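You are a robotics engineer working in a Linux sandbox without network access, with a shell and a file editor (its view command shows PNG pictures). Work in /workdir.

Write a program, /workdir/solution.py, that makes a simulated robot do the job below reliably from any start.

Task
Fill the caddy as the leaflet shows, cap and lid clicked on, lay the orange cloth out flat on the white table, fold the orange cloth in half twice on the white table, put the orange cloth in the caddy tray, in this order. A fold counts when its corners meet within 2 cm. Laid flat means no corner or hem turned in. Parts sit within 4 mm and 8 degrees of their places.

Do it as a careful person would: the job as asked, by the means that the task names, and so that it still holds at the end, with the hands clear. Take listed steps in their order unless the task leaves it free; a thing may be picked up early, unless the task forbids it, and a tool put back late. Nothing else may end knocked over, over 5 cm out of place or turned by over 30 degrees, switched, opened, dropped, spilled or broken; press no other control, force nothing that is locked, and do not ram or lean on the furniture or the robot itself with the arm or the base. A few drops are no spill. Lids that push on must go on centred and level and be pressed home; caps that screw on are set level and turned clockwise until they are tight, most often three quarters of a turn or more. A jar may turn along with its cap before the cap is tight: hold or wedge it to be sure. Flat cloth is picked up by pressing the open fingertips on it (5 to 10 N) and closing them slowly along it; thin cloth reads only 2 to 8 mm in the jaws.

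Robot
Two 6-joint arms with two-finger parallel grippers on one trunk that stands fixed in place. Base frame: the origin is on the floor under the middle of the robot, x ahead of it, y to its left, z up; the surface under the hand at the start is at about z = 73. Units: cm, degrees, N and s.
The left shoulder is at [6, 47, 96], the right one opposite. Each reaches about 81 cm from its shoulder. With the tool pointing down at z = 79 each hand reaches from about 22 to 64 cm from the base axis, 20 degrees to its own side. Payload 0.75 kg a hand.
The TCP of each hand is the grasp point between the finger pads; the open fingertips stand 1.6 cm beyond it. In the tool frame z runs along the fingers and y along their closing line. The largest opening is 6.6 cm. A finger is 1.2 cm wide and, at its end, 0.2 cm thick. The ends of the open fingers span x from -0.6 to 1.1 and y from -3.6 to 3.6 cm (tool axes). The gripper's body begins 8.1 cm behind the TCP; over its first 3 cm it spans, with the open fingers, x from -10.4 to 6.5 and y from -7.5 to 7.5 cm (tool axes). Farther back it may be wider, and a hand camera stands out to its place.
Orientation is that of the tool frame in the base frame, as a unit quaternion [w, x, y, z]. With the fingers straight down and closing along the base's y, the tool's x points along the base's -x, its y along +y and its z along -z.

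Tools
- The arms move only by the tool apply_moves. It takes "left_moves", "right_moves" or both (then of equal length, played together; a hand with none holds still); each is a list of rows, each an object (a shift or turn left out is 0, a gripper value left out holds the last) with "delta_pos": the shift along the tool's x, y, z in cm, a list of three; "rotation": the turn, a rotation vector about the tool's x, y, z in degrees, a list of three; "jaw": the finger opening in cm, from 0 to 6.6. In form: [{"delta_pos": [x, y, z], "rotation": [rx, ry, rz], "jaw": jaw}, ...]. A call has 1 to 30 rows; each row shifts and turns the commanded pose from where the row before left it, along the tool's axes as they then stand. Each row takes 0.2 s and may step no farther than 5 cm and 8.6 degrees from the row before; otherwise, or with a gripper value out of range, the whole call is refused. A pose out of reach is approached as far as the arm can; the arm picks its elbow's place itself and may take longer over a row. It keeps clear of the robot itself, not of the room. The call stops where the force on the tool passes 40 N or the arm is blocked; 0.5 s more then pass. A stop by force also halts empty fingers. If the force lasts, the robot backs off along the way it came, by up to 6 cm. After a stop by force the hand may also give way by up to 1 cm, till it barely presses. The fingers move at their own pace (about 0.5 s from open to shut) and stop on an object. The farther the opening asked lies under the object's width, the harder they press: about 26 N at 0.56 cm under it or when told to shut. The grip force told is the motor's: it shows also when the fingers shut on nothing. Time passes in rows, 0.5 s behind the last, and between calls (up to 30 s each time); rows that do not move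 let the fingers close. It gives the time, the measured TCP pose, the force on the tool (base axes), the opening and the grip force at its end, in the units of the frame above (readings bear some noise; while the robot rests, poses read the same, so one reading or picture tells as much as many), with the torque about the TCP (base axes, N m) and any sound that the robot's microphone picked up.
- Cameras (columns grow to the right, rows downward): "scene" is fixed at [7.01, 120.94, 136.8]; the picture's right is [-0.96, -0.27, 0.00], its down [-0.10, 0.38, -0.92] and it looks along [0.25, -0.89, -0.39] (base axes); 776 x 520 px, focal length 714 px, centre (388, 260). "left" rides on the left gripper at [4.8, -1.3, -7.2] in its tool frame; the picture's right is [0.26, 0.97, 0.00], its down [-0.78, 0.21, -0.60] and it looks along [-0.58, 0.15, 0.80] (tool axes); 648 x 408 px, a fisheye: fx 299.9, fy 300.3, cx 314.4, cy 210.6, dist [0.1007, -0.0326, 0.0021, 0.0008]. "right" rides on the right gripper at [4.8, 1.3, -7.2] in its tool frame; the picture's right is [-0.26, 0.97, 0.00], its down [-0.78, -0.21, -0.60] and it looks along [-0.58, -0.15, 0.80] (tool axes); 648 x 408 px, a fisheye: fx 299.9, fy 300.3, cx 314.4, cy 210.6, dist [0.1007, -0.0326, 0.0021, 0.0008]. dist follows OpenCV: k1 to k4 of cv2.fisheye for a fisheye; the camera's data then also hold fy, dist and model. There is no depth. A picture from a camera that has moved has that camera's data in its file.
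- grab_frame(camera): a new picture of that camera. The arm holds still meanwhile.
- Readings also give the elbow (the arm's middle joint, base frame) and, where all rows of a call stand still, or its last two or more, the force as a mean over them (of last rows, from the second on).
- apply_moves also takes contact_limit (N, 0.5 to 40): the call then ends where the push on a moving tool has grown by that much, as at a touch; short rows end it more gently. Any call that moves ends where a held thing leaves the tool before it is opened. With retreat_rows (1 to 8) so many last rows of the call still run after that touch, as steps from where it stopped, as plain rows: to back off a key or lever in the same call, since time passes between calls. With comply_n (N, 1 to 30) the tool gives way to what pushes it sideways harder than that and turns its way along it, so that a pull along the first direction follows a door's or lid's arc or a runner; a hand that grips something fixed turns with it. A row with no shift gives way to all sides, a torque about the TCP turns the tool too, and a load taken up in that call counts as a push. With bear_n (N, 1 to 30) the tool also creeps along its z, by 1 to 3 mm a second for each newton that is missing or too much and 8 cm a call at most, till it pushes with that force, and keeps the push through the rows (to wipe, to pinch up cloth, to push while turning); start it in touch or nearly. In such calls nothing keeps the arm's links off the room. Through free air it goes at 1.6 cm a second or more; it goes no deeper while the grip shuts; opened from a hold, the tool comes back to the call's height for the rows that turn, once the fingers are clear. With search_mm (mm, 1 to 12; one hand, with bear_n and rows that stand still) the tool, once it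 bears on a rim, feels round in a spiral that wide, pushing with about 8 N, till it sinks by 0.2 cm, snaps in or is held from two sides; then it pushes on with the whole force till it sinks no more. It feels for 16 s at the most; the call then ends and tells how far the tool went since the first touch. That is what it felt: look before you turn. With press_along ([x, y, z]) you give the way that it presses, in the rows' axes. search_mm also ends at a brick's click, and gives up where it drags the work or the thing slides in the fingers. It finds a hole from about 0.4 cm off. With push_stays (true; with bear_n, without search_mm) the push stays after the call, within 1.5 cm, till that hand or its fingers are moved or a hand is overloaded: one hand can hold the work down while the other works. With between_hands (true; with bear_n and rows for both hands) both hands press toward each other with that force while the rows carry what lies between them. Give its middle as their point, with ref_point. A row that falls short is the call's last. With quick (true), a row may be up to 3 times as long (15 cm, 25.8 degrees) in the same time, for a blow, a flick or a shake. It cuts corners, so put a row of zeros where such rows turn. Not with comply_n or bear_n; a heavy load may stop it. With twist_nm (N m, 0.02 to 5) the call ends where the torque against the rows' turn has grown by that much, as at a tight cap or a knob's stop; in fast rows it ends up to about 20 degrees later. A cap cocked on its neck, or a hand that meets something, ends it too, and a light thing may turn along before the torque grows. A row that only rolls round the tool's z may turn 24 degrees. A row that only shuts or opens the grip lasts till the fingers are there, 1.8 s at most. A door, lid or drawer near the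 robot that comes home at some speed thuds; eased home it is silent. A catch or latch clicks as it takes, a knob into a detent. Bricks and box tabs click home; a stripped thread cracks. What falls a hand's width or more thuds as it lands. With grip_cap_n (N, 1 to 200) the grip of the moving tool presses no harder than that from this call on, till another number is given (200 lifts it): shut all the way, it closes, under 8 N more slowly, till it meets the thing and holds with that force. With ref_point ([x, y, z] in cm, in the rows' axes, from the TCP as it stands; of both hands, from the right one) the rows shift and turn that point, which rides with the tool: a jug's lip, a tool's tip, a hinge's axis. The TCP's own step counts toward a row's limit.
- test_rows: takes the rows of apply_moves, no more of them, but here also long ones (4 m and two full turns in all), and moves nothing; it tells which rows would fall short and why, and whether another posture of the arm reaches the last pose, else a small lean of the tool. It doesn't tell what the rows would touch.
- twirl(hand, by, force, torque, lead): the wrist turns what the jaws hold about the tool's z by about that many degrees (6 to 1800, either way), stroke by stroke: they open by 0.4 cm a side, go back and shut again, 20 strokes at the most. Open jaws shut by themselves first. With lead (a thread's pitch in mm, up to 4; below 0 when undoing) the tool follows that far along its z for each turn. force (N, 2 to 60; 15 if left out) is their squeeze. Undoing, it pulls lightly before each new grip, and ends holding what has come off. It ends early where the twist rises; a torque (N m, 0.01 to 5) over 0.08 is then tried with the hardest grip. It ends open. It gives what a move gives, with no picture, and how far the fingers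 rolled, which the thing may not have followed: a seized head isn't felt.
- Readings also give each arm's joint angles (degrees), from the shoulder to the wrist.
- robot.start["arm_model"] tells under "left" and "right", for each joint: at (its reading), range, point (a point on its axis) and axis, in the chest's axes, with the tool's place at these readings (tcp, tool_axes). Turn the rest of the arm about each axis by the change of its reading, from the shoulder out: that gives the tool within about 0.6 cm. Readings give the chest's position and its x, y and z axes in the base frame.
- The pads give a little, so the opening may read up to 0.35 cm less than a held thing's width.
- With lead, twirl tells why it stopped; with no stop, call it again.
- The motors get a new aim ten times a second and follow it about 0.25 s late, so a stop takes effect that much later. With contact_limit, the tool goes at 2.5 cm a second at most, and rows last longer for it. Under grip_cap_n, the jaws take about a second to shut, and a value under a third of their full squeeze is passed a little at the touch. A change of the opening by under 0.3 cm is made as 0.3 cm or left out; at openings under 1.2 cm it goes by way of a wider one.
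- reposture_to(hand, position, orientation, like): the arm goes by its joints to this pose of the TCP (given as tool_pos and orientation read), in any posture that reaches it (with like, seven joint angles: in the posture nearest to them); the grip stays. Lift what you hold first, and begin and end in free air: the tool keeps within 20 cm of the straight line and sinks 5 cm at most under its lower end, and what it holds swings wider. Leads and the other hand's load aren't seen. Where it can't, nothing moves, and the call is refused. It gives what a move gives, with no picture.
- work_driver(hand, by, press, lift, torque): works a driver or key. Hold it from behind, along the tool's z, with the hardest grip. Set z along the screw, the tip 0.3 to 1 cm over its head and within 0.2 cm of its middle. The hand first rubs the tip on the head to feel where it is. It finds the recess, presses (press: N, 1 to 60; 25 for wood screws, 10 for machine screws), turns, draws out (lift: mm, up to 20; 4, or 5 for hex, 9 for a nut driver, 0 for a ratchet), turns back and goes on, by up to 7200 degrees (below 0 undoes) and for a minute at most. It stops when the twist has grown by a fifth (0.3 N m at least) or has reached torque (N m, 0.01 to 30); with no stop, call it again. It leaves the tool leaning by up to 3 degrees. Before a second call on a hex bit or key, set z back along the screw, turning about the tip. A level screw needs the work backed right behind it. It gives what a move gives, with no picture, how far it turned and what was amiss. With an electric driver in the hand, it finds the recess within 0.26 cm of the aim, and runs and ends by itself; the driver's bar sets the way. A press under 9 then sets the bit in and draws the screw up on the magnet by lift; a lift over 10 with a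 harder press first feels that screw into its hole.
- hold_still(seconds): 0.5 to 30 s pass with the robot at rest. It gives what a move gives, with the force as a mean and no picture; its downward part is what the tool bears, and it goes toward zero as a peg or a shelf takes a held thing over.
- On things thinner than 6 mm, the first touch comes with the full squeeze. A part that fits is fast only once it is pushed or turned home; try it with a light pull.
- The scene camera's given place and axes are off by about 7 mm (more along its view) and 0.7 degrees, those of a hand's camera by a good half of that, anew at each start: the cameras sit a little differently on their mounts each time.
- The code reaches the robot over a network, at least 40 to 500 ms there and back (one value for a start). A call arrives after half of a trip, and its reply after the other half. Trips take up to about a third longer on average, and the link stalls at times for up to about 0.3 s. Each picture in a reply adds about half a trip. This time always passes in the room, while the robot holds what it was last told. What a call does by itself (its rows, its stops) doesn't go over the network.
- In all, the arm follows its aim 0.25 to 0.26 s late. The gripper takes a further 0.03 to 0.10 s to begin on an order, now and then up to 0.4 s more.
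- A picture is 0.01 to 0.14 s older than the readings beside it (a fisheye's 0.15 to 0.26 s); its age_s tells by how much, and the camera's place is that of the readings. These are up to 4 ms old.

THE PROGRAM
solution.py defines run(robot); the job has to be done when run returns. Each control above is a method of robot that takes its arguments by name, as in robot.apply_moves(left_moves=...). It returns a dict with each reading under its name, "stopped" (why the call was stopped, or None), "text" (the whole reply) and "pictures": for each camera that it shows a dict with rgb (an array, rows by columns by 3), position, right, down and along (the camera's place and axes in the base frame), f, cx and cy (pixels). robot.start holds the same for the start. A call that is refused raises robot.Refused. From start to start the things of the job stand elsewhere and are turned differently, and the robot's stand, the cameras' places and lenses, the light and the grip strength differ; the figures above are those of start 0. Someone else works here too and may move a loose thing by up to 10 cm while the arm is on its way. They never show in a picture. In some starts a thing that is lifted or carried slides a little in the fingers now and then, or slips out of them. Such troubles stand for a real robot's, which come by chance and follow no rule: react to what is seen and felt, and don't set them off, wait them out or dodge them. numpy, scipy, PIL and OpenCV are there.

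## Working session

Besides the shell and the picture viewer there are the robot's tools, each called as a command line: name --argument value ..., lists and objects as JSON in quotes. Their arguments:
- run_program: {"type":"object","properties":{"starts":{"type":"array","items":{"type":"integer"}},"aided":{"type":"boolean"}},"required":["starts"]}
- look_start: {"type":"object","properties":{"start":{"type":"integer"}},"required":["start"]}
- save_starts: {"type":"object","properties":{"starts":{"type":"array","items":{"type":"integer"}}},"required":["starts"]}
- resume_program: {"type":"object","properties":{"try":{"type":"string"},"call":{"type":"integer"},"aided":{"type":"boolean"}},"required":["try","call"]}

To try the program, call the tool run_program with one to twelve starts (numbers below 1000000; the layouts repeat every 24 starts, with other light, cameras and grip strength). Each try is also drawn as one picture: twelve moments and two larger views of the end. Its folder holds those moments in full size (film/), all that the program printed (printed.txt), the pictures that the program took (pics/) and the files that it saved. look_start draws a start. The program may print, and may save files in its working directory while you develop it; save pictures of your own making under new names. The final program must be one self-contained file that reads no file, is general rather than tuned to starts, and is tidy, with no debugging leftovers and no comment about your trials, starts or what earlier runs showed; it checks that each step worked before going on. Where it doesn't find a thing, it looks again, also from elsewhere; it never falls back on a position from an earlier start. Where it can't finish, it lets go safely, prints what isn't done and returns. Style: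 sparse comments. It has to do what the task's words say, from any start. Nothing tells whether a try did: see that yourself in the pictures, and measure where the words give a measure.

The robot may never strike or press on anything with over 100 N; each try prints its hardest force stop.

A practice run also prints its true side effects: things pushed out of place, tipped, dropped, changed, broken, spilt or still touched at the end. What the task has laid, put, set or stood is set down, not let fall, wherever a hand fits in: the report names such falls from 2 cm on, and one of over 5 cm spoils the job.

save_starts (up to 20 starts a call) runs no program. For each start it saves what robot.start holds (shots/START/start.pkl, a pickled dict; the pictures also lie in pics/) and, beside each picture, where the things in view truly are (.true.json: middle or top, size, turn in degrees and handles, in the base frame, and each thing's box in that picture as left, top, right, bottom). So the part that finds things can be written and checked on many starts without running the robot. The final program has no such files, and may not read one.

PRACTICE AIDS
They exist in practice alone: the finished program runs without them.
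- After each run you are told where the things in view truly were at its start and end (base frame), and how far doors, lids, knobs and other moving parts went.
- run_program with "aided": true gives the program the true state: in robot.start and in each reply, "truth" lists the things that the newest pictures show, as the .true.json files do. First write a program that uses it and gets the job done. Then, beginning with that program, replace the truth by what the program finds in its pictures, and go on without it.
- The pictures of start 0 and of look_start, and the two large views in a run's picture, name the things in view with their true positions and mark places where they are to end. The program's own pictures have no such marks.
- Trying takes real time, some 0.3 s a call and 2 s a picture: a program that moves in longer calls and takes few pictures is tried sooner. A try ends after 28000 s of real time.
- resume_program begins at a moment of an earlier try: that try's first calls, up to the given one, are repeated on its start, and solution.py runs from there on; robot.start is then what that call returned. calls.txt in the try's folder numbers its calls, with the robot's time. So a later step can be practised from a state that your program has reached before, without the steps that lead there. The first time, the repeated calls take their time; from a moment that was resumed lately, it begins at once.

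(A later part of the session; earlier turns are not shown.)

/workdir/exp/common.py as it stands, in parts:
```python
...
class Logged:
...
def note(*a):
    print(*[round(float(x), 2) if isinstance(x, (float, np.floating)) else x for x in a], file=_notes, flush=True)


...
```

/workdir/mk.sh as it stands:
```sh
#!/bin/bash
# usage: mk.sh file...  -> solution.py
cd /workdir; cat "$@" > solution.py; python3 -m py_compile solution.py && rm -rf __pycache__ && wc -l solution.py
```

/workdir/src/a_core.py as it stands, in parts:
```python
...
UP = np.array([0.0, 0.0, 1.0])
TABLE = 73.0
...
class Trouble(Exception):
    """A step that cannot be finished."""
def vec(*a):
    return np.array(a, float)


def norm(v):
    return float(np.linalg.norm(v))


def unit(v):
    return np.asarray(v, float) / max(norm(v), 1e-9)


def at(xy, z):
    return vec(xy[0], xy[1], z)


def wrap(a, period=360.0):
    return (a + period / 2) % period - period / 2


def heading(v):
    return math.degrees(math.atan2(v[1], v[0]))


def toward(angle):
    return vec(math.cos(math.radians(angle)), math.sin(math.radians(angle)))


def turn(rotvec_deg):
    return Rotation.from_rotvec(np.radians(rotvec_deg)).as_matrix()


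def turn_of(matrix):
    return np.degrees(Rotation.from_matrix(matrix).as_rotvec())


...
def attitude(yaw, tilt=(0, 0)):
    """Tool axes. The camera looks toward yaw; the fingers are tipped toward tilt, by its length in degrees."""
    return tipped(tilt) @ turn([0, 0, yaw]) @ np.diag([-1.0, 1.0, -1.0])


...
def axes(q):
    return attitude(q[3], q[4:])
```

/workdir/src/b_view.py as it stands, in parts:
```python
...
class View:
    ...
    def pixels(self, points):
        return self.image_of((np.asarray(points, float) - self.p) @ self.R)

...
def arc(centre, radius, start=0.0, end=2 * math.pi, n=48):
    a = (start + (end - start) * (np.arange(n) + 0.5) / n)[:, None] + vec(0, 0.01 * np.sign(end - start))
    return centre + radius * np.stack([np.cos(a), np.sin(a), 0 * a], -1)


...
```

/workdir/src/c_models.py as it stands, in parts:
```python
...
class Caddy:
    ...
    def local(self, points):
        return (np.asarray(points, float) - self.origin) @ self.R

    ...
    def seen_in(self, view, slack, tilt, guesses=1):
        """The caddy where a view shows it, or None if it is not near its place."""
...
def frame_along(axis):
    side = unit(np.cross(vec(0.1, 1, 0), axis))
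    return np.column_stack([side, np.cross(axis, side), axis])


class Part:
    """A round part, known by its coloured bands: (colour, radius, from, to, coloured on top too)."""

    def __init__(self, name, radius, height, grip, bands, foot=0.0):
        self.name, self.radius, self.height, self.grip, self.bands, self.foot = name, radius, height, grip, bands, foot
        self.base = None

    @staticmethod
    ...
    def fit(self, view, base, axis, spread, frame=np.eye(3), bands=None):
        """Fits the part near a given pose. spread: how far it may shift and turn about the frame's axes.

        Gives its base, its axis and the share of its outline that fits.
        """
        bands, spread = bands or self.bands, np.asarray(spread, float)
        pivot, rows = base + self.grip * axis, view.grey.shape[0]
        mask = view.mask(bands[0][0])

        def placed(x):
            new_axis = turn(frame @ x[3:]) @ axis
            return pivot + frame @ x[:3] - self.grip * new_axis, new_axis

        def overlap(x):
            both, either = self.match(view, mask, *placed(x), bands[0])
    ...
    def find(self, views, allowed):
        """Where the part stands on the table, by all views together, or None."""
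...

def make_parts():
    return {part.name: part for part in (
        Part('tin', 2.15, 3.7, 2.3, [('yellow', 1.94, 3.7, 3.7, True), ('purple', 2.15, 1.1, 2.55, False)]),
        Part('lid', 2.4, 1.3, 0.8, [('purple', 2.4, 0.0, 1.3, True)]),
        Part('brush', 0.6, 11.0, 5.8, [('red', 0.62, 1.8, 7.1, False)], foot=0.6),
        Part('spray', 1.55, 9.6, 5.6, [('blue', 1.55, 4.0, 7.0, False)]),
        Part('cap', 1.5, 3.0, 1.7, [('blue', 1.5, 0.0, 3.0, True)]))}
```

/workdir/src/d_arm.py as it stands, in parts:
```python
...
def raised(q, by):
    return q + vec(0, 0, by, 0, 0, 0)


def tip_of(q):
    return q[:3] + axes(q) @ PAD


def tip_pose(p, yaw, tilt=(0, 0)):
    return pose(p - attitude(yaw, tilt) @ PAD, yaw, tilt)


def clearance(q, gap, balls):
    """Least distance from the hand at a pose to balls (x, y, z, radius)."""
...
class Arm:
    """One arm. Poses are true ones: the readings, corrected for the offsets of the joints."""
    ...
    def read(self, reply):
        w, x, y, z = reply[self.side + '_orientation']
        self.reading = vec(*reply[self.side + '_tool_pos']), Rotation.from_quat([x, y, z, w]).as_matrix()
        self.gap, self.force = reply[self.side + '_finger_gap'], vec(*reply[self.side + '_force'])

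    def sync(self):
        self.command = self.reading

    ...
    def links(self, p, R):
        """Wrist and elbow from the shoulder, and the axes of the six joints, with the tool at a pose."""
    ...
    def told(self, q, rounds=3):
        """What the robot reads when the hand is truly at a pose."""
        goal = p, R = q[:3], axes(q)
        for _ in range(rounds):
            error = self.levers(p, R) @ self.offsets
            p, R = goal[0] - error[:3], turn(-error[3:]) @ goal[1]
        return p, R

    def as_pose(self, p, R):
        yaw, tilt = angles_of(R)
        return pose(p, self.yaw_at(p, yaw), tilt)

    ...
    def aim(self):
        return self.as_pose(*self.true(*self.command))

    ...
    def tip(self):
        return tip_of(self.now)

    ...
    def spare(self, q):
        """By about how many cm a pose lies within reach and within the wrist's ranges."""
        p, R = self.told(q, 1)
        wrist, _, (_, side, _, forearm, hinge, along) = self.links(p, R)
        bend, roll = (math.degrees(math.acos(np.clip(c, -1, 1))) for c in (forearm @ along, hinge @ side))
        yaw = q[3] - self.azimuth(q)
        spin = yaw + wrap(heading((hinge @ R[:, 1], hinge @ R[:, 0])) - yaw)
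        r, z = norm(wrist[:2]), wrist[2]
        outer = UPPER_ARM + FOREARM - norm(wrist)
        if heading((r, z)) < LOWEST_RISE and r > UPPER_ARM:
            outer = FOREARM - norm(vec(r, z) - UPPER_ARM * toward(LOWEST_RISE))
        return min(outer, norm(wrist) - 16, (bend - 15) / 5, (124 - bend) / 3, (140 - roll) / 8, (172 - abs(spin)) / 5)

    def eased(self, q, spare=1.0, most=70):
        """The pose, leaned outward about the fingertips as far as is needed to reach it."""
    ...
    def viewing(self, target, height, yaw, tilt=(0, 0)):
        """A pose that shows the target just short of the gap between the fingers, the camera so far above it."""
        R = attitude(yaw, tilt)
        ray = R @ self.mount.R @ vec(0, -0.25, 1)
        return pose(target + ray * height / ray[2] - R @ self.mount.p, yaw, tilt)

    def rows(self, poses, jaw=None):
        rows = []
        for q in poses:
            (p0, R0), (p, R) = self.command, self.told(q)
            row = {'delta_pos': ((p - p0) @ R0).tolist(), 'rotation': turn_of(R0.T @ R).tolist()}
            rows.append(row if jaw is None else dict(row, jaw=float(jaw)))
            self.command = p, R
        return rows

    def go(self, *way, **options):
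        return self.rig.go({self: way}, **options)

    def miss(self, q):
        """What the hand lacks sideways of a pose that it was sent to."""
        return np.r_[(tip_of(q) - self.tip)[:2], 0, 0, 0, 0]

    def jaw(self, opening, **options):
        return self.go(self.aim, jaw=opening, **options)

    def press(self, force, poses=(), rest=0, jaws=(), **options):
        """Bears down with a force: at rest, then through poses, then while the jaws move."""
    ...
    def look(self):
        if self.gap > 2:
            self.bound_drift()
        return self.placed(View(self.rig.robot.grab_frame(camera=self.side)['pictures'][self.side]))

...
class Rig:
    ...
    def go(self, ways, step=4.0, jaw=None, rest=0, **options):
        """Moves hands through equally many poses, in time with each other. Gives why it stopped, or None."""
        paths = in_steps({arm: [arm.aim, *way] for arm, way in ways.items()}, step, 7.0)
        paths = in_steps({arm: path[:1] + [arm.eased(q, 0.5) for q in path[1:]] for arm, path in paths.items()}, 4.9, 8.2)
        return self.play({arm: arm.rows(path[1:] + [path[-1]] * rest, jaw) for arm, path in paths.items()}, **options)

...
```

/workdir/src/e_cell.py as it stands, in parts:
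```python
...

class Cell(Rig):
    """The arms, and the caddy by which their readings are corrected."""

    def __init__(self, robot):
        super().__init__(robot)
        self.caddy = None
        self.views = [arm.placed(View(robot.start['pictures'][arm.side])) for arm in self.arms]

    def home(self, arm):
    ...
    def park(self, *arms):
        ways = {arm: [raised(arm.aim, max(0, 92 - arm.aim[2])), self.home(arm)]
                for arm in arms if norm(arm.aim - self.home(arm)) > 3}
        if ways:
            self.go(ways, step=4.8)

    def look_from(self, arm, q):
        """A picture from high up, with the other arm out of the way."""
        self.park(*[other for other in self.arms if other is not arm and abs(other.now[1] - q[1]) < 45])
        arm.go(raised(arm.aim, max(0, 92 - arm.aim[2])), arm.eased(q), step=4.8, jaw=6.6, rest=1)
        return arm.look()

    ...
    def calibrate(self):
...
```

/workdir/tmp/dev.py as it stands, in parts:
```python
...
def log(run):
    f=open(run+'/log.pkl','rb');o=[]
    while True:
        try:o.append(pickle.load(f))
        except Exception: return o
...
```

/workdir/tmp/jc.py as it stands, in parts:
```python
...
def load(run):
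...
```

```bash
cd /workdir; python3 - <<'E'
p='src/c_models.py'; s=open(p).read()
s=s.replace('''    def __init__(self, name, radius, height, grip, bands, foot=0.0):
        self.name, self.radius, self.height, self.grip, self.bands, self.foot = name, radius, height, grip, bands, foot
        self.base = None
''','''    def __init__(self, name, radius, height, grip, bands, socket, entry, seat, foot=0.0):
        """grip: the fingertips' height on it; entry and seat: its height as it enters its place, and in it."""
        self.name, self.radius, self.height, self.grip, self.bands = name, radius, height, grip, bands
        self.socket, self.entry, self.seat, self.foot = socket, entry, seat, foot
        self.base, self.placed = None, False

    def balls(self):
        r = max(self.radius, 0.9)
        if self.height < 2 * r:
            return [(*(self.base + at((r - 0.6) * toward(a), self.height - 0.6)), 0.7) for a in range(0, 360, 30)]
        return [(*(self.base + z * UP), r) for z in np.linspace(r, self.height - 0.7 * r, 8)]

    def hide(self, view, base, axis, low=0.0):
        ends = [arc(z * UP, self.radius + 0.15, n=16)[:, 0] for z in np.linspace(low, self.height, 4)]
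        hull = cv2.convexHull(np.int32(view.pixels(base + np.concatenate(ends) @ frame_along(axis).T)))
        view.clear = view.clear & (cv2.fillConvexPoly(np.zeros(view.grey.shape, np.uint8), hull, 1) == 0)
''')
s=s.replace("pivot, rows = base + self.grip * axis,","middle = (bands[0][2] + bands[0][3]) / 2\n        pivot, rows = base + middle * axis,")
s=s.replace("x[:3] - self.grip * new_axis","x[:3] - middle * new_axis")
s=s[:s.index("def make_parts")]+'''def make_parts():
    """The parts in the leaflet's order."""
    return [Part('tin', 2.15, 3.7, 1.9, [('yellow', 1.94, 3.7, 3.7, True), ('purple', 2.15, 1.1, 2.55, False)], 'tin', 1.7, 0.5),
            Part('lid', 2.4, 1.3, 0.3, [('purple', 2.4, 0.0, 1.3, True)], 'tin', 4.2, 3.1),
            Part('brush', 0.6, 11.0, 4.6, [('red', 0.62, 1.8, 7.1, False)], 'brush', 3.6, 0.5, foot=0.6),
            Part('spray', 1.55, 9.6, 4.4, [('blue', 1.55, 4.0, 7.0, False)], 'spray', 3.6, 0.5),
            Part('cap', 1.5, 3.0, 0.9, [('blue', 1.5, 0.0, 3.0, True)], 'spray', 10.1, 8.0)]
'''
open(p,'w').write(s)
p='src/d_arm.py'; s=open(p).read()
s=s.replace('''    def jaw(self, opening''','''    def settle(self, q, within, tries=6):
        """Goes to a pose, and pushes the command on beyond it till friction lets the hand get there."""
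        self.go(q + np.r_[(self.aim - self.now)[:2] * 0.5, 0, 0, 0, 0], step=2, rest=1)
        gain = 1.0
        for _ in range(tries):
            before, miss = self.tip, tip_of(q) - self.tip
            self.note_settle(miss)
            if norm(miss[:2]) < within and abs(miss[2]) < 0.25:
                return
            miss[2] *= abs(miss[2]) > 0.15
            push = gain * miss
            self.go(self.aim + np.r_[push * min(1, 0.8 / norm(push)), 0.5 * (q - self.now)[3:]], rest=1)
            gain = 1.0 if norm(self.tip - before) > 0.4 * norm(miss) else 2.0

    def note_settle(self, miss):
        pass

    def jaw(self, opening''')
open(p,'w').write(s)
p='src/e_cell.py'; s=open(p).read()
s=s.replace('''        self.caddy = None
        self.views''','''        self.caddy, self.parts, self.fixtures = None, make_parts(), np.zeros((0, 4))
        self.views''')
s+='''
    def obstacles(self, but=None):
        """What a hand may run into, as balls."""
        caddy, edge = self.caddy, Caddy.HALF - 0.2
        balls = [(BENCH[0] - 2, y, BENCH[1] - 2, 4.5) for y in range(-60, 60, 2)]
        balls += [(*caddy.world([*p, 1.7]), 0.5) for u in np.linspace(-edge, edge, 20) for e in (-edge, edge)
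                  for p in ((u, e), (e, u))]
        balls += [(*caddy.world([x + r * math.cos(a), y + r * math.sin(a), top - 0.4]), 0.4)
                  for x, y, _, r, top in Caddy.SOCKETS.values() for a in np.arange(0, 6.2, 0.5)]
        balls += [ball for part in self.parts if part is not but and part.base is not None for ball in part.balls()]
        return np.vstack([balls, self.fixtures])
'''
s=s.replace("class Cell(Rig):","BENCH = (16.5, 83.0)  # front edge and top of the robot's own stand\n\n\nclass Cell(Rig):")
open(p,'w').write(s)
E
cat > src/i_fill.py <<'E'


# ---------------------------------------------------------------- filling the caddy

class Hold:
    """A part in a hand: its base and its axis in the tool frame."""

    def __init__(self, arm, part):
        q = arm.now
        self.arm, self.part, self.pitch = arm, part, norm(q[4:])
        self.base, self.axis = (part.base - q[:3]) @ axes(q) * [1, 0, 1], unit(UP @ axes(q) * [1, 0, 1])

    def world(self):
        q = self.arm.now
        return q[:3] + axes(q) @ self.base, axes(q) @ self.axis

    def pose(self, base, yaw, up=UP):
        """The hand's pose that stands the part on a point."""
        R = attitude(yaw, self.pitch * toward(yaw))
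        R = Rotation.align_vectors([up], [R @ self.axis])[0].as_matrix() @ R
        return self.arm.as_pose(base - R @ self.base, R)

    def measure(self, view):
        q = self.arm.now
        base, axis, share = self.part.fit(view, *self.world(), [0.3, 0.1, 0.4, 1, 4, 0.1], axes(q))
        old = self.base, self.axis
        if share > 0.5:
            self.base, self.axis = (base - q[:3]) @ axes(q), axis @ axes(q)
        note('     in hand %.2f' % share, self.base - old[0], np.degrees(self.axis - old[1]).round(1))
        return share > 0.5

    def kept(self):
        return abs(self.arm.gap - 2 * self.part.radius + 0.1) < 0.5


class Filling:
    CARRY = TABLE + 14.5

    def __init__(self, cell):
        self.cell, self.left, self.right = cell, cell.left, cell.right

    def on_table(self, base):
        return 20 < base[0] < self.cell.caddy.origin[0] + 17 and abs(base[1]) < 62

    def seek(self, part, views):
        found = part.find(views, self.on_table)
        part.base = part.base if found is None else found
        return found is not None

    def search(self, part):
        """Looks for a part from above, first where it was last seen."""
        spots = [vec(36, y) for y in (-30, -8, 14, -46)]
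        if part.base is not None:
            spots.insert(0, part.base[:2])
        views, part.base = [], None
        for spot in spots:
            arm = self.left if spot[1] > -2 else self.right
            views.append(self.cell.look_from(arm, arm.viewing(at(spot, TABLE), 36, arm.azimuth(spot))))
            if self.seek(part, views):
                return
        raise Trouble('the %s was not found' % part.name)

    def place_of(self, part, height):
        return self.cell.caddy.world([*Caddy.SOCKETS[part.socket][:2], height])

    def best_yaw(self, arm, pose_for, gap, balls, around=165):
        """The yaw at which the hand has most room to come straight down to a pose, or None."""
        best = (0.2, None)
        azimuth = arm.azimuth(pose_for(0))
        for off in range(-around, around + 1, 15):
            q = pose_for(azimuth + off)
            spare = min(arm.spare(q), arm.spare(raised(q, 4)))
            if spare > 0.8:
                room = min(clearance(raised(q, z), gap, balls) for z in (0, 2.5, 5, 8))
                best = max(best, (min(room, 2) + 0.1 * min(spare, 3) - 0.002 * abs(off), azimuth + off), key=lambda b: b[0])
        return best[1]

    def plan_grasp(self, arm, part, goal):
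        """A grasp from which the part can also be stood on the goal, or None."""
        balls, gap = self.cell.obstacles(part), min(6.6, 2 * part.radius + 2.6)
        for pitch in range(8, 39, 3):
            def grasp(yaw, base=part.base):
                return tip_pose(base + part.grip * UP, yaw, pitch * toward(yaw))

            if min(arm.spare(grasp(arm.azimuth(goal), goal + z * UP)) for z in (0, 5)) > 1.8:
                yaw = self.best_yaw(arm, grasp, gap, balls)
                if yaw is not None:
                    return grasp(yaw), gap
        return None

    def travel(self, arm, q, hang=0.0, **options):
        """Goes to a pose by way of a height that clears everything on the table."""
        high = self.CARRY + hang
        return arm.go(raised(arm.aim, max(0, high - arm.tip[2])), raised(q, max(0, high - tip_of(q)[2])), q, step=4.8,
                      rest=1, **options)

    def pick(self, arm, part, goal):
        """Grips a part. Gives the hold, or None if it has to be planned anew."""
        q, gap = self.plan_grasp(arm, part, goal)
        expected, over = part.base, part.height - part.grip + 2.5
        self.cell.park(*[other for other in self.cell.arms if other is not arm])
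        self.travel(arm, q + np.r_[-2 * toward(q[3]), over + 1.5, 0, 0, 0], jaw=gap)
        view = arm.look()
        if not self.seek(part, [view]):
            return self.search(part)
        note(self.cell.robot.n, '  pick', arm.side, part.name, q.round(), 'seen', part.base - expected)
        if norm(part.base - expected) > 2.5:
            return None
        q[:3] += part.base - expected
        arm.go(raised(q, over))
        arm.settle(raised(q, 0.4), 0.3, 2)
        for _ in range(2):
            base, _, share = part.fit(arm.look(), part.base, UP, [0.5, 0.5, 0.3, 0.1, 0.1, 0.1])
            note('     close %.2f' % share, base - part.base, 'miss', base + part.grip * UP - arm.tip)
            if share < 0.45:
                return None
            q[:3] += base - part.base
            part.base = base
            if norm(arm.miss(q)) < 0.15 and abs(arm.tip[2] - tip_of(q)[2]) < 0.25:
                break
            arm.settle(q, 0.12)
        arm.jaw(0, rest=2)
        hold = Hold(arm, part)
        note('     gap', arm.gap, hold.base, hold.axis)
        if not hold.kept():
            arm.jaw(gap)
            return None
        hold.measure(arm.look())
        arm.go(raised(arm.aim, 4), step=1.2)
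        part.base = None
        return hold

    def sight_caddy(self, hold, slack):
        view = hold.arm.look()
        hold.measure(view)
        hold.part.hide(view, *hold.world())
        for part in self.cell.parts:
            if part.placed:
                part.hide(view, part.base, UP, max(0, Caddy.SOCKETS[part.socket][4] - part.seat))
        seen = self.cell.caddy.seen_in(view, slack, 0.7)
        if seen:
            note(self.cell.robot.n, '    caddy %.2f' % seen.share, seen.count, seen.origin, turn_of(seen.R), 'base off',
                 seen.local(hold.world()[0]) - [*Caddy.SOCKETS[hold.part.socket][:2], hold.part.entry],
                 np.degrees(hold.world()[1] @ seen.R)[:2].round(1))
            self.cell.caddy = seen
        return seen is not None

    def insert(self, hold):
        arm, part = hold.arm, hold.part
        gap = min(6.6, 2 * part.radius + 2)
        balls = self.cell.obstacles()
        balls = balls[np.linalg.norm(balls[:, :2] - self.place_of(part, 0)[:2], axis=1) > 3.1]
        yaw = self.best_yaw(arm, lambda yaw: hold.pose(self.place_of(part, part.seat), yaw), gap, balls, 45)
        note('  insert', part.name, 'yaw', yaw)

        def above(height):
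            return hold.pose(self.place_of(part, part.entry + height), yaw, self.cell.caddy.R[:, 2])

        self.travel(arm, above(3.5), part.grip)
        if not hold.kept() or not self.sight_caddy(hold, 1.5):
            raise Trouble('lost')
        for height in (1.0, 0.5, 0.4):
            arm.settle(above(height), 0.25 if height == 1 else 0.07)
            self.sight_caddy(hold, 0.3)
            if height < 1 and norm(self.cell.caddy.local(hold.world()[0] - self.place_of(part, 0) + self.cell.caddy.origin)[:2]) < 0.1:
                break
        push = part.name in ('lid', 'cap')

        def state(label):
            note(self.cell.robot.n, '    ', label, self.cell.caddy.local(hold.world()[0]) - [*Caddy.SOCKETS[part.socket][:2], part.seat],
                 np.degrees(hold.world()[1])[:2].round(1), arm.gap, [l for l in self.cell.heard.split('\n') if 'sound' in l or 'search' in l or 'felt' in l])
            return self.cell.caddy.local(hold.world()[0])[2] - part.seat

        arm.press(6, rest=int(6 + 3.5 * (part.entry - part.seat)))
        left = state('pressed')
        if left > 0.4 or push:
            arm.press(26 if push else 10, rest=4, search_mm=4)
            state('searched')
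        self.sight_caddy(hold, 0.3)
        arm.sync()
        arm.go(raised(arm.aim, 0.3), jaw=gap, rest=2)
        arm.look()
        arm.go(raised(arm.aim, part.height - part.grip + 3.5), step=2)
        part.base, part.placed = self.place_of(part, part.seat), True
        arm.look()

    def relay(self, part):
        """The left hand brings a part within the right hand's reach."""
        balls = self.cell.obstacles(part)
        spots = [vec(x, y, TABLE) for x in range(30, 42, 2) for y in range(-10, 2, 2)]
        spot = max(spots, key=lambda p: min(7, (np.linalg.norm(balls[:, :2] - p[:2], axis=1) - balls[:, 3]).min())
                   - 0.05 * norm(p - vec(32, -5, TABLE)))
        hold = self.pick(self.left, part, spot)
        if hold:
            gap = min(6.6, 2 * part.radius + 2.6)
            yaw = self.best_yaw(self.left, lambda yaw: hold.pose(spot, yaw), gap, balls)
            self.travel(self.left, hold.pose(spot + 2 * UP, yaw), part.grip)
            self.left.settle(hold.pose(spot + 0.7 * UP, yaw), 1, 1)
            self.left.press(5, rest=6)
            part.base = at(hold.world()[0], TABLE)
            note('  relayed', hold.world())
            self.left.go(raised(self.left.aim, 0.4), jaw=gap, rest=2)
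            self.left.go(raised(self.left.aim, part.height - part.grip + 3.5), step=2)

    def fill(self):
        for part in self.cell.parts:
            self.seek(part, self.cell.views)
        for part in self.cell.parts:
            if part.base is None:
                self.search(part)
        for part in self.cell.parts:
            for _ in range(5):
                goal = self.place_of(part, part.seat)
                if not self.plan_grasp(self.right, part, goal):
                    self.relay(part)
                    continue
                hold = self.pick(self.right, part, goal)
                if hold:
                    self.insert(hold)
                    break
E
cat > exp/p2.py <<'E'

def run(robot):
    robot = Logged(robot)
    try:
        c = Cell(robot)
        Arm.note_settle = lambda self, miss: note('        settle', miss, 'lag', (self.aim - self.now).round(1))
        c.calibrate()
        t = robot.truth['caddy tray']; sh, x = c.fit_note
        note('caddy err', c.caddy.origin[:2] - t['top'][:2], c.caddy.yaw - t['yaw'] - 90, sh, x[3:15].round(1), np.abs(x[15:]).max())
        Filling(c).fill()
        c.park(c.right)
    except Exception:
        import traceback; note(traceback.format_exc())
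E
./mk.sh src/[a-e]_*.py src/i_fill.py exp/common.py exp/p2.py
```

```text
1228 solution.py
```

run_program --starts '[1,0,21]' --aided true

```text
start 1: the program ran to its end; ended at 29 s after 24 calls; force stops 0; side effects: none; picture: runs/026_start1/film.png
truly, at the start (base frame, cm): screen spray middle [28.9, -20.0, 77.8], turned -38.0 degrees; dust brush middle [32.2, -35.8, 79.1], turned -92.0 degrees; putty tin middle [31.8, -43.1, 74.8], turned -101.0 degrees; spray cap middle [28.8, -10.6, 74.5], turned 57.0 degrees; putty lid middle [41.8, -21.4, 73.6], turned -86.0 degrees; orange cloth middle [54.5, -11.1, 74.5], its own corners [[43.1, -7.2, 73.7], [48.4, -10.7, 73.1], [60.1, -19.0, 73.1], [59.4, -6.1, 74.7]], 30% lying open; white table top [56.8, 18.0, 73.0], turned -90.0 degrees; caddy tray top [45.3, -35.0, 73.6], turned -90.0 degrees; brush stand middle [32.2, -35.8, 74.2], turned -92.0 degrees; cleaning caddy middle [48.2, -35.0, 74.8], turned -90.0 degrees
truly, at the end (base frame, cm): screen spray middle [28.9, -20.0, 77.8], turned -38.0 degrees; dust brush middle [32.2, -35.8, 79.1], turned -92.0 degrees; putty tin middle [31.8, -43.1, 74.8], turned -101.0 degrees; spray cap middle [28.8, -10.6, 74.5], turned 57.0 degrees; putty lid middle [41.8, -21.4, 73.6], turned -86.0 degrees; orange cloth middle [54.5, -11.1, 74.5], its own corners [[43.1, -7.2, 73.7], [48.4, -10.7, 73.1], [60.1, -19.0, 73.1], [59.4, -6.1, 74.7]], 30% lying open; white table top [56.8, 18.0, 73.0], turned -90.0 degrees; caddy tray top [45.3, -35.0, 73.6], turned -90.0 degrees; brush stand middle [32.2, -35.8, 74.2], turned -92.0 degrees; cleaning caddy middle [48.2, -35.0, 74.8], turned -90.0 degrees; green t-shirt middle [50.2, 39.1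, 76.5], its own corners (two of the hem, then the upper outer ends) [[52.6, 33.1, 73.1], [47.9, 38.2, 73.1], [51.2, 49.9, 73.1], [54.1, 41.6, 73.1]], the middle of its top edge [52.4, 40.7, 80.7], 17% lying open

start 0: the program ran to its end; ended at 9 s after 6 calls; force stops 0; side effects: none; picture: runs/026_start0/film.png
truly, at the start (base frame, cm): screen spray middle [31.5, -15.2, 77.8], turned 131.0 degrees; dust brush middle [28.4, -21.0, 79.1], turned -84.0 degrees; putty tin middle [28.5, -33.4, 74.8], turned -22.0 degrees; spray cap middle [34.3, 11.9, 74.5], turned 134.0 degrees; putty lid middle [36.2, -3.2, 73.6], turned 49.0 degrees; orange cloth middle [53.6, 0.9, 74.7], its own corners [[44.5, 8.4, 74.0], [47.2, 2.6, 73.1], [54.4, -11.3, 73.1], [58.9, 3.6, 75.0]], 30% lying open; white table top [56.8, 28.0, 73.0], turned -90.0 degrees; caddy tray top [45.3, -25.0, 73.6], turned -90.0 degrees; brush stand middle [28.4, -21.0, 74.2], turned -84.0 degrees; cleaning caddy middle [48.2, -25.0, 74.8], turned -90.0 degrees; leaflet middle [77.2, -3.2, 86.3], turned -91.0 degrees; green t-shirt middle [50.2, 49.2, 76.5], its own corners (two of the hem, then the upper outer ends) [[52.6, 43.1, 73.1], [47.9, 48.2, 73.1], [51.2, 59.9, 73.1], [54.0, 51.6, 73.1]], the middle of its top edge [52.3, 50.7, 80.7], 17% lying open
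truly, at the end (base frame, cm): screen spray middle [31.5, -15.2, 77.8], turned 131.0 degrees; dust brush middle [28.4, -21.0, 79.1], turned -84.0 degrees; putty tin middle [28.5, -33.4, 74.8], turned -22.0 degrees; spray cap middle [34.3, 11.9, 74.5], turned 134.0 degrees; putty lid middle [36.2, -3.2, 73.6], turned 49.0 degrees; orange cloth middle [53.6, 0.9, 74.7], its own corners [[44.5, 8.4, 74.0], [47.2, 2.6, 73.1], [54.4, -11.3, 73.1], [58.9, 3.6, 75.0]], 30% lying open; white table top [56.8, 28.0, 73.0], turned -90.0 degrees; caddy tray top [45.3, -25.0, 73.6], turned -90.0 degrees; cleaning caddy middle [48.2, -25.0, 74.8], turned -90.0 degrees; brush stand middle [28.4, -21.0, 74.2], turned -84.0 degrees; green t-shirt middle [50.2, 49.2, 76.5], its own corners (two of the hem, then the upper outer ends) [[52.6, 43.1, 73.1], [47.9, 48.2, 73.1], [51.2, 59.9, 73.1], [54.0, 51.6, 73.1]], the middle of its top edge [52.3, 50.7, 80.7], 17% lying open; leaflet middle [77.2, -3.2, 86.3], turned -91.0 degrees

start 21: the program ran to its end; ended at 9 s after 6 calls; force stops 0; side effects: none; picture: runs/026_start21/film.png
truly, at the start (base frame, cm): screen spray middle [34.6, -0.1, 77.8], turned -84.0 degrees; dust brush middle [33.3, -26.4, 79.1], turned -104.0 degrees; putty tin middle [34.8, -40.8, 74.8], turned -117.0 degrees; spray cap middle [32.5, -12.5, 74.5], turned 121.0 degrees; putty lid middle [43.0, -12.1, 73.6], turned 110.0 degrees; orange cloth middle [60.8, -4.2, 74.8], its own corners [[52.2, 2.0, 73.1], [57.0, -2.6, 73.1], [68.1, -11.3, 74.8], [60.5, 4.2, 73.1]], 22% lying open; white table top [61.8, 23.0, 73.0], turned -90.0 degrees; caddy tray top [50.3, -30.0, 73.6], turned -90.0 degrees; cleaning caddy middle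 [53.2, -30.0, 74.8], turned -90.0 degrees; brush stand middle [33.3, -26.4, 74.2], turned -104.0 degrees; leaflet middle [79.0, -15.5, 86.3], turned -86.0 degrees
truly, at the end (base frame, cm): screen spray middle [34.6, -0.1, 77.8], turned -84.0 degrees; dust brush middle [33.3, -26.4, 79.1], turned -104.0 degrees; putty tin middle [34.8, -40.8, 74.8], turned -117.0 degrees; spray cap middle [32.5, -12.5, 74.5], turned 121.0 degrees; putty lid middle [43.0, -12.1, 73.6], turned 110.0 degrees; orange cloth middle [60.8, -4.2, 74.8], its own corners [[52.2, 2.0, 73.1], [57.0, -2.6, 73.1], [68.1, -11.3, 74.8], [60.5, 4.2, 73.1]], 22% lying open; white table top [61.8, 23.0, 73.0], turned -90.0 degrees; caddy tray top [50.3, -30.0, 73.6], turned -90.0 degrees; cleaning caddy middle [53.2, -30.0, 74.8], turned -90.0 degrees; brush stand middle [33.3, -26.4, 74.2], turned -104.0 degrees; green t-shirt middle [55.2, 44.1, 76.5], its own corners (two of the hem, then the upper outer ends) [[57.6, 38.1, 73.1], [52.9, 43.2, 73.1], [56.2, 54.9, 73.1], [59.1, 46.6, 73.1]], the middle of its top edge [57.4, 45.7, 80.7], 17% lying open; leaflet middle [79.0, -15.5, 86.3], turned -86.0 degrees; folded green t-shirt middle [48.3, 76.2, 76.1], turned -89.0 degrees
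```

```bash
cd /workdir; for s in 1 0; do echo "== $s"; cut -c1-170 runs/026_start$s/notes.txt | grep -v '\^\^'; done
```

```text
== 1
6 STOP right hand out of re
8 STOP right hand out of re
caddy err [ 0.09 -0.44] -0.67 0.93 [-0.3  0.   0.3 -3.6  0.   4.8 -0.3 -0.4 -0.   1.4  1.3 -0.4] 0.24
12 STOP right hand out of re
14 STOP right hand out of re
16 STOP right hand out of re
18 STOP right hand out of re
20 STOP right hand out of re
23 STOP right hand out of re
Traceback (most recent call last):
  File "solution.py", line 1225, in run
    Filling(c).fill()
  File "solution.py", line 1129, in fill
    hold = self.pick(self.right, part, goal)
  File "solution.py", line 1017, in pick
    return self.search(part)
  File "solution.py", line 973, in search
    raise Trouble('the %s was not found' % part.name)
<run_path>.Trouble: the tin was not found

== 0
Traceback (most recent call last):
  File "solution.py", line 1222, in run
    c.calibrate()
  File "solution.py", line 895, in calibrate
    self.views.append(self.look_from(arm, self.facing(arm, p, middle)))
  File "solution.py", line 835, in look_from
    arm.go(raised(arm.aim, max(0, 92 - arm.aim[2])), arm.eased(q), step=4.8, jaw=6.6, rest=1)
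  File "solution.py", line 710, in go
    return self.rig.go({self: way}, **options)
  File "solution.py", line 793, in go
    return self.play({arm: arm.rows(path[1:] + [path[-1]] * rest, jaw) for arm, path in paths.items()}, **options)
  File "solution.py", line 798, in play
    reply = self.robot.apply_moves(**{arm.side + '_moves': r[k:k + 30] for arm, r in rows.items()}, **options)
  File "solution.py", line 1151, in call
    r = fn(**kw); self.n += 1; self.last = r
Refused: row 10 steps farther than a row can; nothing moved
```

```bash
cd /workdir; cat > tmp/st.py <<'E'
import sys,pickle,numpy as np
# usage: st.py run [n...]  -> stop texts / full texts
f=open('runs/'+sys.argv[1]+'/log.pkl','rb'); want=list(map(int,sys.argv[2:]))
while True:
    try: n,name,kw,r,t=pickle.load(f)
    except EOFError: break
    s='left' if 'left_moves' in kw and 'right_moves' not in kw else 'right'
    if n in want: print(n,name,{k:(len(v) if 'moves' in k else v) for k,v in kw.items()},[l for l in r['text'].split('\n') if not l.startswith(('left_','right_','chest','truth'))][:6], r[s+'_joint angles'], r[s+'_tool_pos'], r[s+'_force'])
    elif not want and (r.get('stopped') or 'out of reach' in r['text']):
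        print(n,r.get('stopped') or [l for l in r['text'].split('\n') if 'out of reach' in l][0][55:300], r[s+'_joint angles'], r[s+'_tool_pos'])
E
python3 tmp/st.py 026_start1
```

```text
6 an: row 12 (row 12: joint 6 at its end (1 is at the shoulder); short by 0.4 cm and 3.0 degrees) [56.3, -21.8, 0.0, 145.2, -91.3, 17.6, 175.3] [30.64, -20.89, 99.15]
8 an: row 1 (row 1: joint 6 at its end (1 is at the shoulder); short by 0.5 cm and 4.0 degrees) [56.4, -22.1, 0.0, 145.3, -91.5, 17.1, 175.1] [30.47, -20.79, 99.31]
12 an: row 1 (row 1: joint 6 at its end (1 is at the shoulder); short by 0.4 cm and 4.0 degrees) [56.4, -22.5, 0.0, 145.5, -90.3, 17.1, 174.0] [30.41, -20.92, 99.31]
14 an: row 1 (row 1: joint 6 at its end (1 is at the shoulder); short by 0.4 cm and 4.0 degrees) [56.4, -22.6, 0.0, 145.5, -92.3, 17.4, 175.8] [30.51, -20.94, 99.51]
16 an: row 1 (row 1: joint 6 at its end (1 is at the shoulder); short by 0.4 cm and 4.0 degrees) [56.4, -22.9, 0.0, 145.6, -92.1, 17.5, 175.6] [30.48, -21.0, 99.63]
18 an: row 1 (row 1: joint 6 at its end (1 is at the shoulder); short by 0.4 cm and 4.0 degrees) [56.4, -23.1, 0.0, 145.6, -92.1, 17.5, 175.6] [30.46, -21.02, 99.72]
20 an: row 1 (row 1: joint 6 at its end (1 is at the shoulder); short by 0.4 cm and 4.0 degrees) [56.4, -23.4, 0.0, 145.7, -90.8, 17.5, 174.3] [30.38, -21.07, 99.76]
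23 an: row 1 (row 1: joint 6 at its end (1 is at the shoulder); short by 0.4 cm and 4.0 degrees) [56.5, -23.7, 0.0, 146.0, -92.8, 17.5, 175.8] [30.34, -21.11, 99.94]
```

```bash
cd /workdir; python3 - <<'E'
p='src/d_arm.py'; s=open(p).read()
s=s.replace("heading((hinge @ R[:, 1], hinge @ R[:, 0]))","heading((hinge @ R[:, 1], -hinge @ R[:, 0]))")
s=s.replace('''            row = {'delta_pos': ((p - p0) @ R0).tolist(), 'rotation': turn_of(R0.T @ R).tolist()}
            rows.append(row if jaw is None else dict(row, jaw=float(jaw)))
            self.command = p, R
''','''            shift, spin = capped((p - p0) @ R0, 4.98), capped(turn_of(R0.T @ R), 8.55)
            row = {'delta_pos': shift.tolist(), 'rotation': spin.tolist()}
            rows.append(row if jaw is None else dict(row, jaw=float(jaw)))
            self.command = p0 + R0 @ shift, R0 @ turn(spin)
''')
s=s.replace("push * min(1, 0.8 / norm(push))","capped(push, 0.8)")
s=s.replace('''    def miss(self, q):''','''    def fly(self, *way, **options):
        """A long move through free air; by the joints if the wrist cannot follow the straight way."""
        stopped = self.go(*way, step=4.8, rest=1, **options)
        if stopped == 'out of reach':
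            p, R = self.told(raised(way[-1], max(0, TABLE + 22 - way[-1][2])))
            try:
                self.read(self.rig.robot.reposture_to(hand=self.side, position=p.tolist(), like=[0, 20, 0, 80, 0, 80, 0],
                                                      orientation=np.roll(Rotation.from_matrix(R).as_quat(), 1).tolist()))
            except self.rig.robot.Refused:
                return stopped
            self.sync()
            stopped = self.go(way[-1], rest=1, **options)
        return stopped

    def miss(self, q):''')
open(p,'w').write(s)
p='src/a_core.py'; s=open(p).read()
s=s.replace('''def at(xy, z):''','''def capped(v, length):
    return unit(v) * min(norm(v), length)


def at(xy, z):''')
open(p,'w').write(s)
p='src/e_cell.py'; s=open(p).read()
s=s.replace("arm.go(raised(arm.aim, max(0, 92 - arm.aim[2])), arm.eased(q), step=4.8, jaw=6.6, rest=1)","arm.fly(raised(arm.aim, max(0, 92 - arm.aim[2])), arm.eased(q), jaw=6.6)")
open(p,'w').write(s)
p='src/i_fill.py'; s=open(p).read()
s=s.replace('''        return arm.go(raised(arm.aim, max(0, high - arm.tip[2])), raised(q, max(0, high - tip_of(q)[2])), q, step=4.8,
                      rest=1, **options)''','''        return arm.fly(raised(arm.aim, max(0, high - arm.tip[2])), raised(q, max(0, high - tip_of(q)[2])), q, **options)''')
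open(p,'w').write(s)
E
cat > tmp/t1.py <<'E'
from dev import *
class R0: pass
for run in ('runs/025_start0','runs/004_start0','runs/024_start3'):
  L=log(run); rb=R0(); rb.start=log('runs/025_start0')[0][3]; rig=Rig(rb); w=0
  for e in L:
    if 'right_tool_pos' not in e[3]: continue
    for a in rig.arms:
        a.read(e[3]); q=a.now; p,R=a.reading
        wrist,_,(_,side,_,forearm,hinge,along)=a.links(p,R); yaw=q[3]-a.azimuth(q)
        spin=yaw+wrap(heading((hinge@R[:,1],-hinge@R[:,0]))-yaw); J=e[3][a.side+'_joint angles']
        if J[5]>15: w=max(w,abs(spin+J[6]))
  print(w)
E
python3 tmp/t1.py; ./mk.sh src/[a-e]_*.py src/i_fill.py exp/common.py exp/p2.py
```

```text
90.97165348044481
90.97165348044481
144.3579304880987
1246 solution.py
```

run_program --starts '[1,0]' --aided true

```text
start 1: the program ran to its end; ended at 240 s after 193 calls; force stops 0; side effects: none; picture: runs/027_start1/film.png
truly, at the start (base frame, cm): screen spray middle [28.9, -20.0, 77.8], turned -38.0 degrees; dust brush middle [32.2, -35.8, 79.1], turned -92.0 degrees; putty tin middle [31.8, -43.1, 74.8], turned -101.0 degrees; spray cap middle [28.8, -10.6, 74.5], turned 57.0 degrees; putty lid middle [41.8, -21.4, 73.6], turned -86.0 degrees; orange cloth middle [54.5, -11.1, 74.5], its own corners [[43.1, -7.2, 73.7], [48.4, -10.7, 73.1], [60.1, -19.0, 73.1], [59.4, -6.1, 74.7]], 30% lying open; white table top [56.8, 18.0, 73.0], turned -90.0 degrees; caddy tray top [45.3, -35.0, 73.6], turned -90.0 degrees; brush stand middle [32.2, -35.8, 74.2], turned -92.0 degrees; cleaning caddy middle [48.2, -35.0, 74.8], turned -90.0 degrees
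truly, at the end (base frame, cm): screen spray middle [57.7, -29.1, 78.4], turned -27.0 degrees; dust brush middle [58.8, -34.7, 79.1], turned -75.0 degrees; putty tin middle [57.6, -40.9, 75.4], turned 156.0 degrees; spray cap middle [57.6, -29.1, 82.4], turned 68.0 degrees; putty lid middle [57.6, -40.9, 77.1], turned -149.0 degrees; orange cloth middle [54.5, -11.1, 74.5], its own corners [[43.1, -7.2, 73.7], [48.4, -10.7, 73.1], [60.1, -19.0, 73.1], [59.4, -6.1, 74.7]], 30% lying open; white table top [56.8, 18.0, 73.0], turned -90.0 degrees; caddy tray top [45.3, -35.0, 73.6], turned -90.0 degrees; brush stand middle [31.6, -36.0, 74.2], turned -92.0 degrees; green t-shirt middle [50.2, 39.1, 76.5], its own corners (two of the hem, then the upper outer ends) [[52.6, 33.1, 73.1], [47.9, 38.2, 73.1], [51.2, 49.9, 73.1], [54.1, 41.6, 73.1]], the middle of its top edge [52.4, 40.7, 80.7], 17% lying open; cleaning caddy middle [48.2, -35.0, 74.8], turned -90.0 degrees; folded green t-shirt middle [43.3, 71.2, 76.1], turned -89.0 degrees; folded green t-shirt middle [44.1, 71.7, 74.0], turned -91.0 degrees

start 0: the program ran to its end; ended at 267 s after 184 calls; force stops 0; side effects: none; picture: runs/027_start0/film.png
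truly, at the start (base frame, cm): screen spray middle [31.5, -15.2, 77.8], turned 131.0 degrees; dust brush middle [28.4, -21.0, 79.1], turned -84.0 degrees; putty tin middle [28.5, -33.4, 74.8], turned -22.0 degrees; spray cap middle [34.3, 11.9, 74.5], turned 134.0 degrees; putty lid middle [36.2, -3.2, 73.6], turned 49.0 degrees; orange cloth middle [53.6, 0.9, 74.7], its own corners [[44.5, 8.4, 74.0], [47.2, 2.6, 73.1], [54.4, -11.3, 73.1], [58.9, 3.6, 75.0]], 30% lying open; white table top [56.8, 28.0, 73.0], turned -90.0 degrees; caddy tray top [45.3, -25.0, 73.6], turned -90.0 degrees; brush stand middle [28.4, -21.0, 74.2], turned -84.0 degrees; cleaning caddy middle [48.2, -25.0, 74.8], turned -90.0 degrees; leaflet middle [77.2, -3.2, 86.3], turned -91.0 degrees; green t-shirt middle [50.2, 49.2, 76.5], its own corners (two of the hem, then the upper outer ends) [[52.6, 43.1, 73.1], [47.9, 48.2, 73.1], [51.2, 59.9, 73.1], [54.0, 51.6, 73.1]], the middle of its top edge [52.3, 50.7, 80.7], 17% lying open
truly, at the end (base frame, cm): screen spray middle [50.4, -22.7, 75.7], turned 80.0 degrees; dust brush middle [41.2, -20.9, 74.4], turned 147.0 degrees; putty tin middle [57.9, -30.8, 75.4], turned 57.0 degrees; spray cap middle [57.4, -19.0, 77.3], turned 63.0 degrees; putty lid middle [57.9, -30.8, 77.1], turned -35.0 degrees; orange cloth middle [53.6, 0.9, 74.7], its own corners [[44.5, 8.4, 74.0], [47.2, 2.6, 73.1], [54.4, -11.3, 73.1], [58.9, 3.6, 75.0]], 30% lying open; white table top [56.8, 28.0, 73.0], turned -90.0 degrees; caddy tray top [45.5, -25.0, 73.6], turned -90.0 degrees; green t-shirt middle [50.2, 49.2, 76.5], its own corners (two of the hem, then the upper outer ends) [[52.6, 43.1, 73.1], [47.9, 48.2, 73.1], [51.2, 59.9, 73.1],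 [54.0, 51.6, 73.1]], the middle of its top edge [52.3, 50.7, 80.7], 17% lying open; brush stand middle [28.4, -21.0, 74.2], turned -84.0 degrees; cleaning caddy middle [48.4, -25.0, 74.8], turned -90.0 degrees
```

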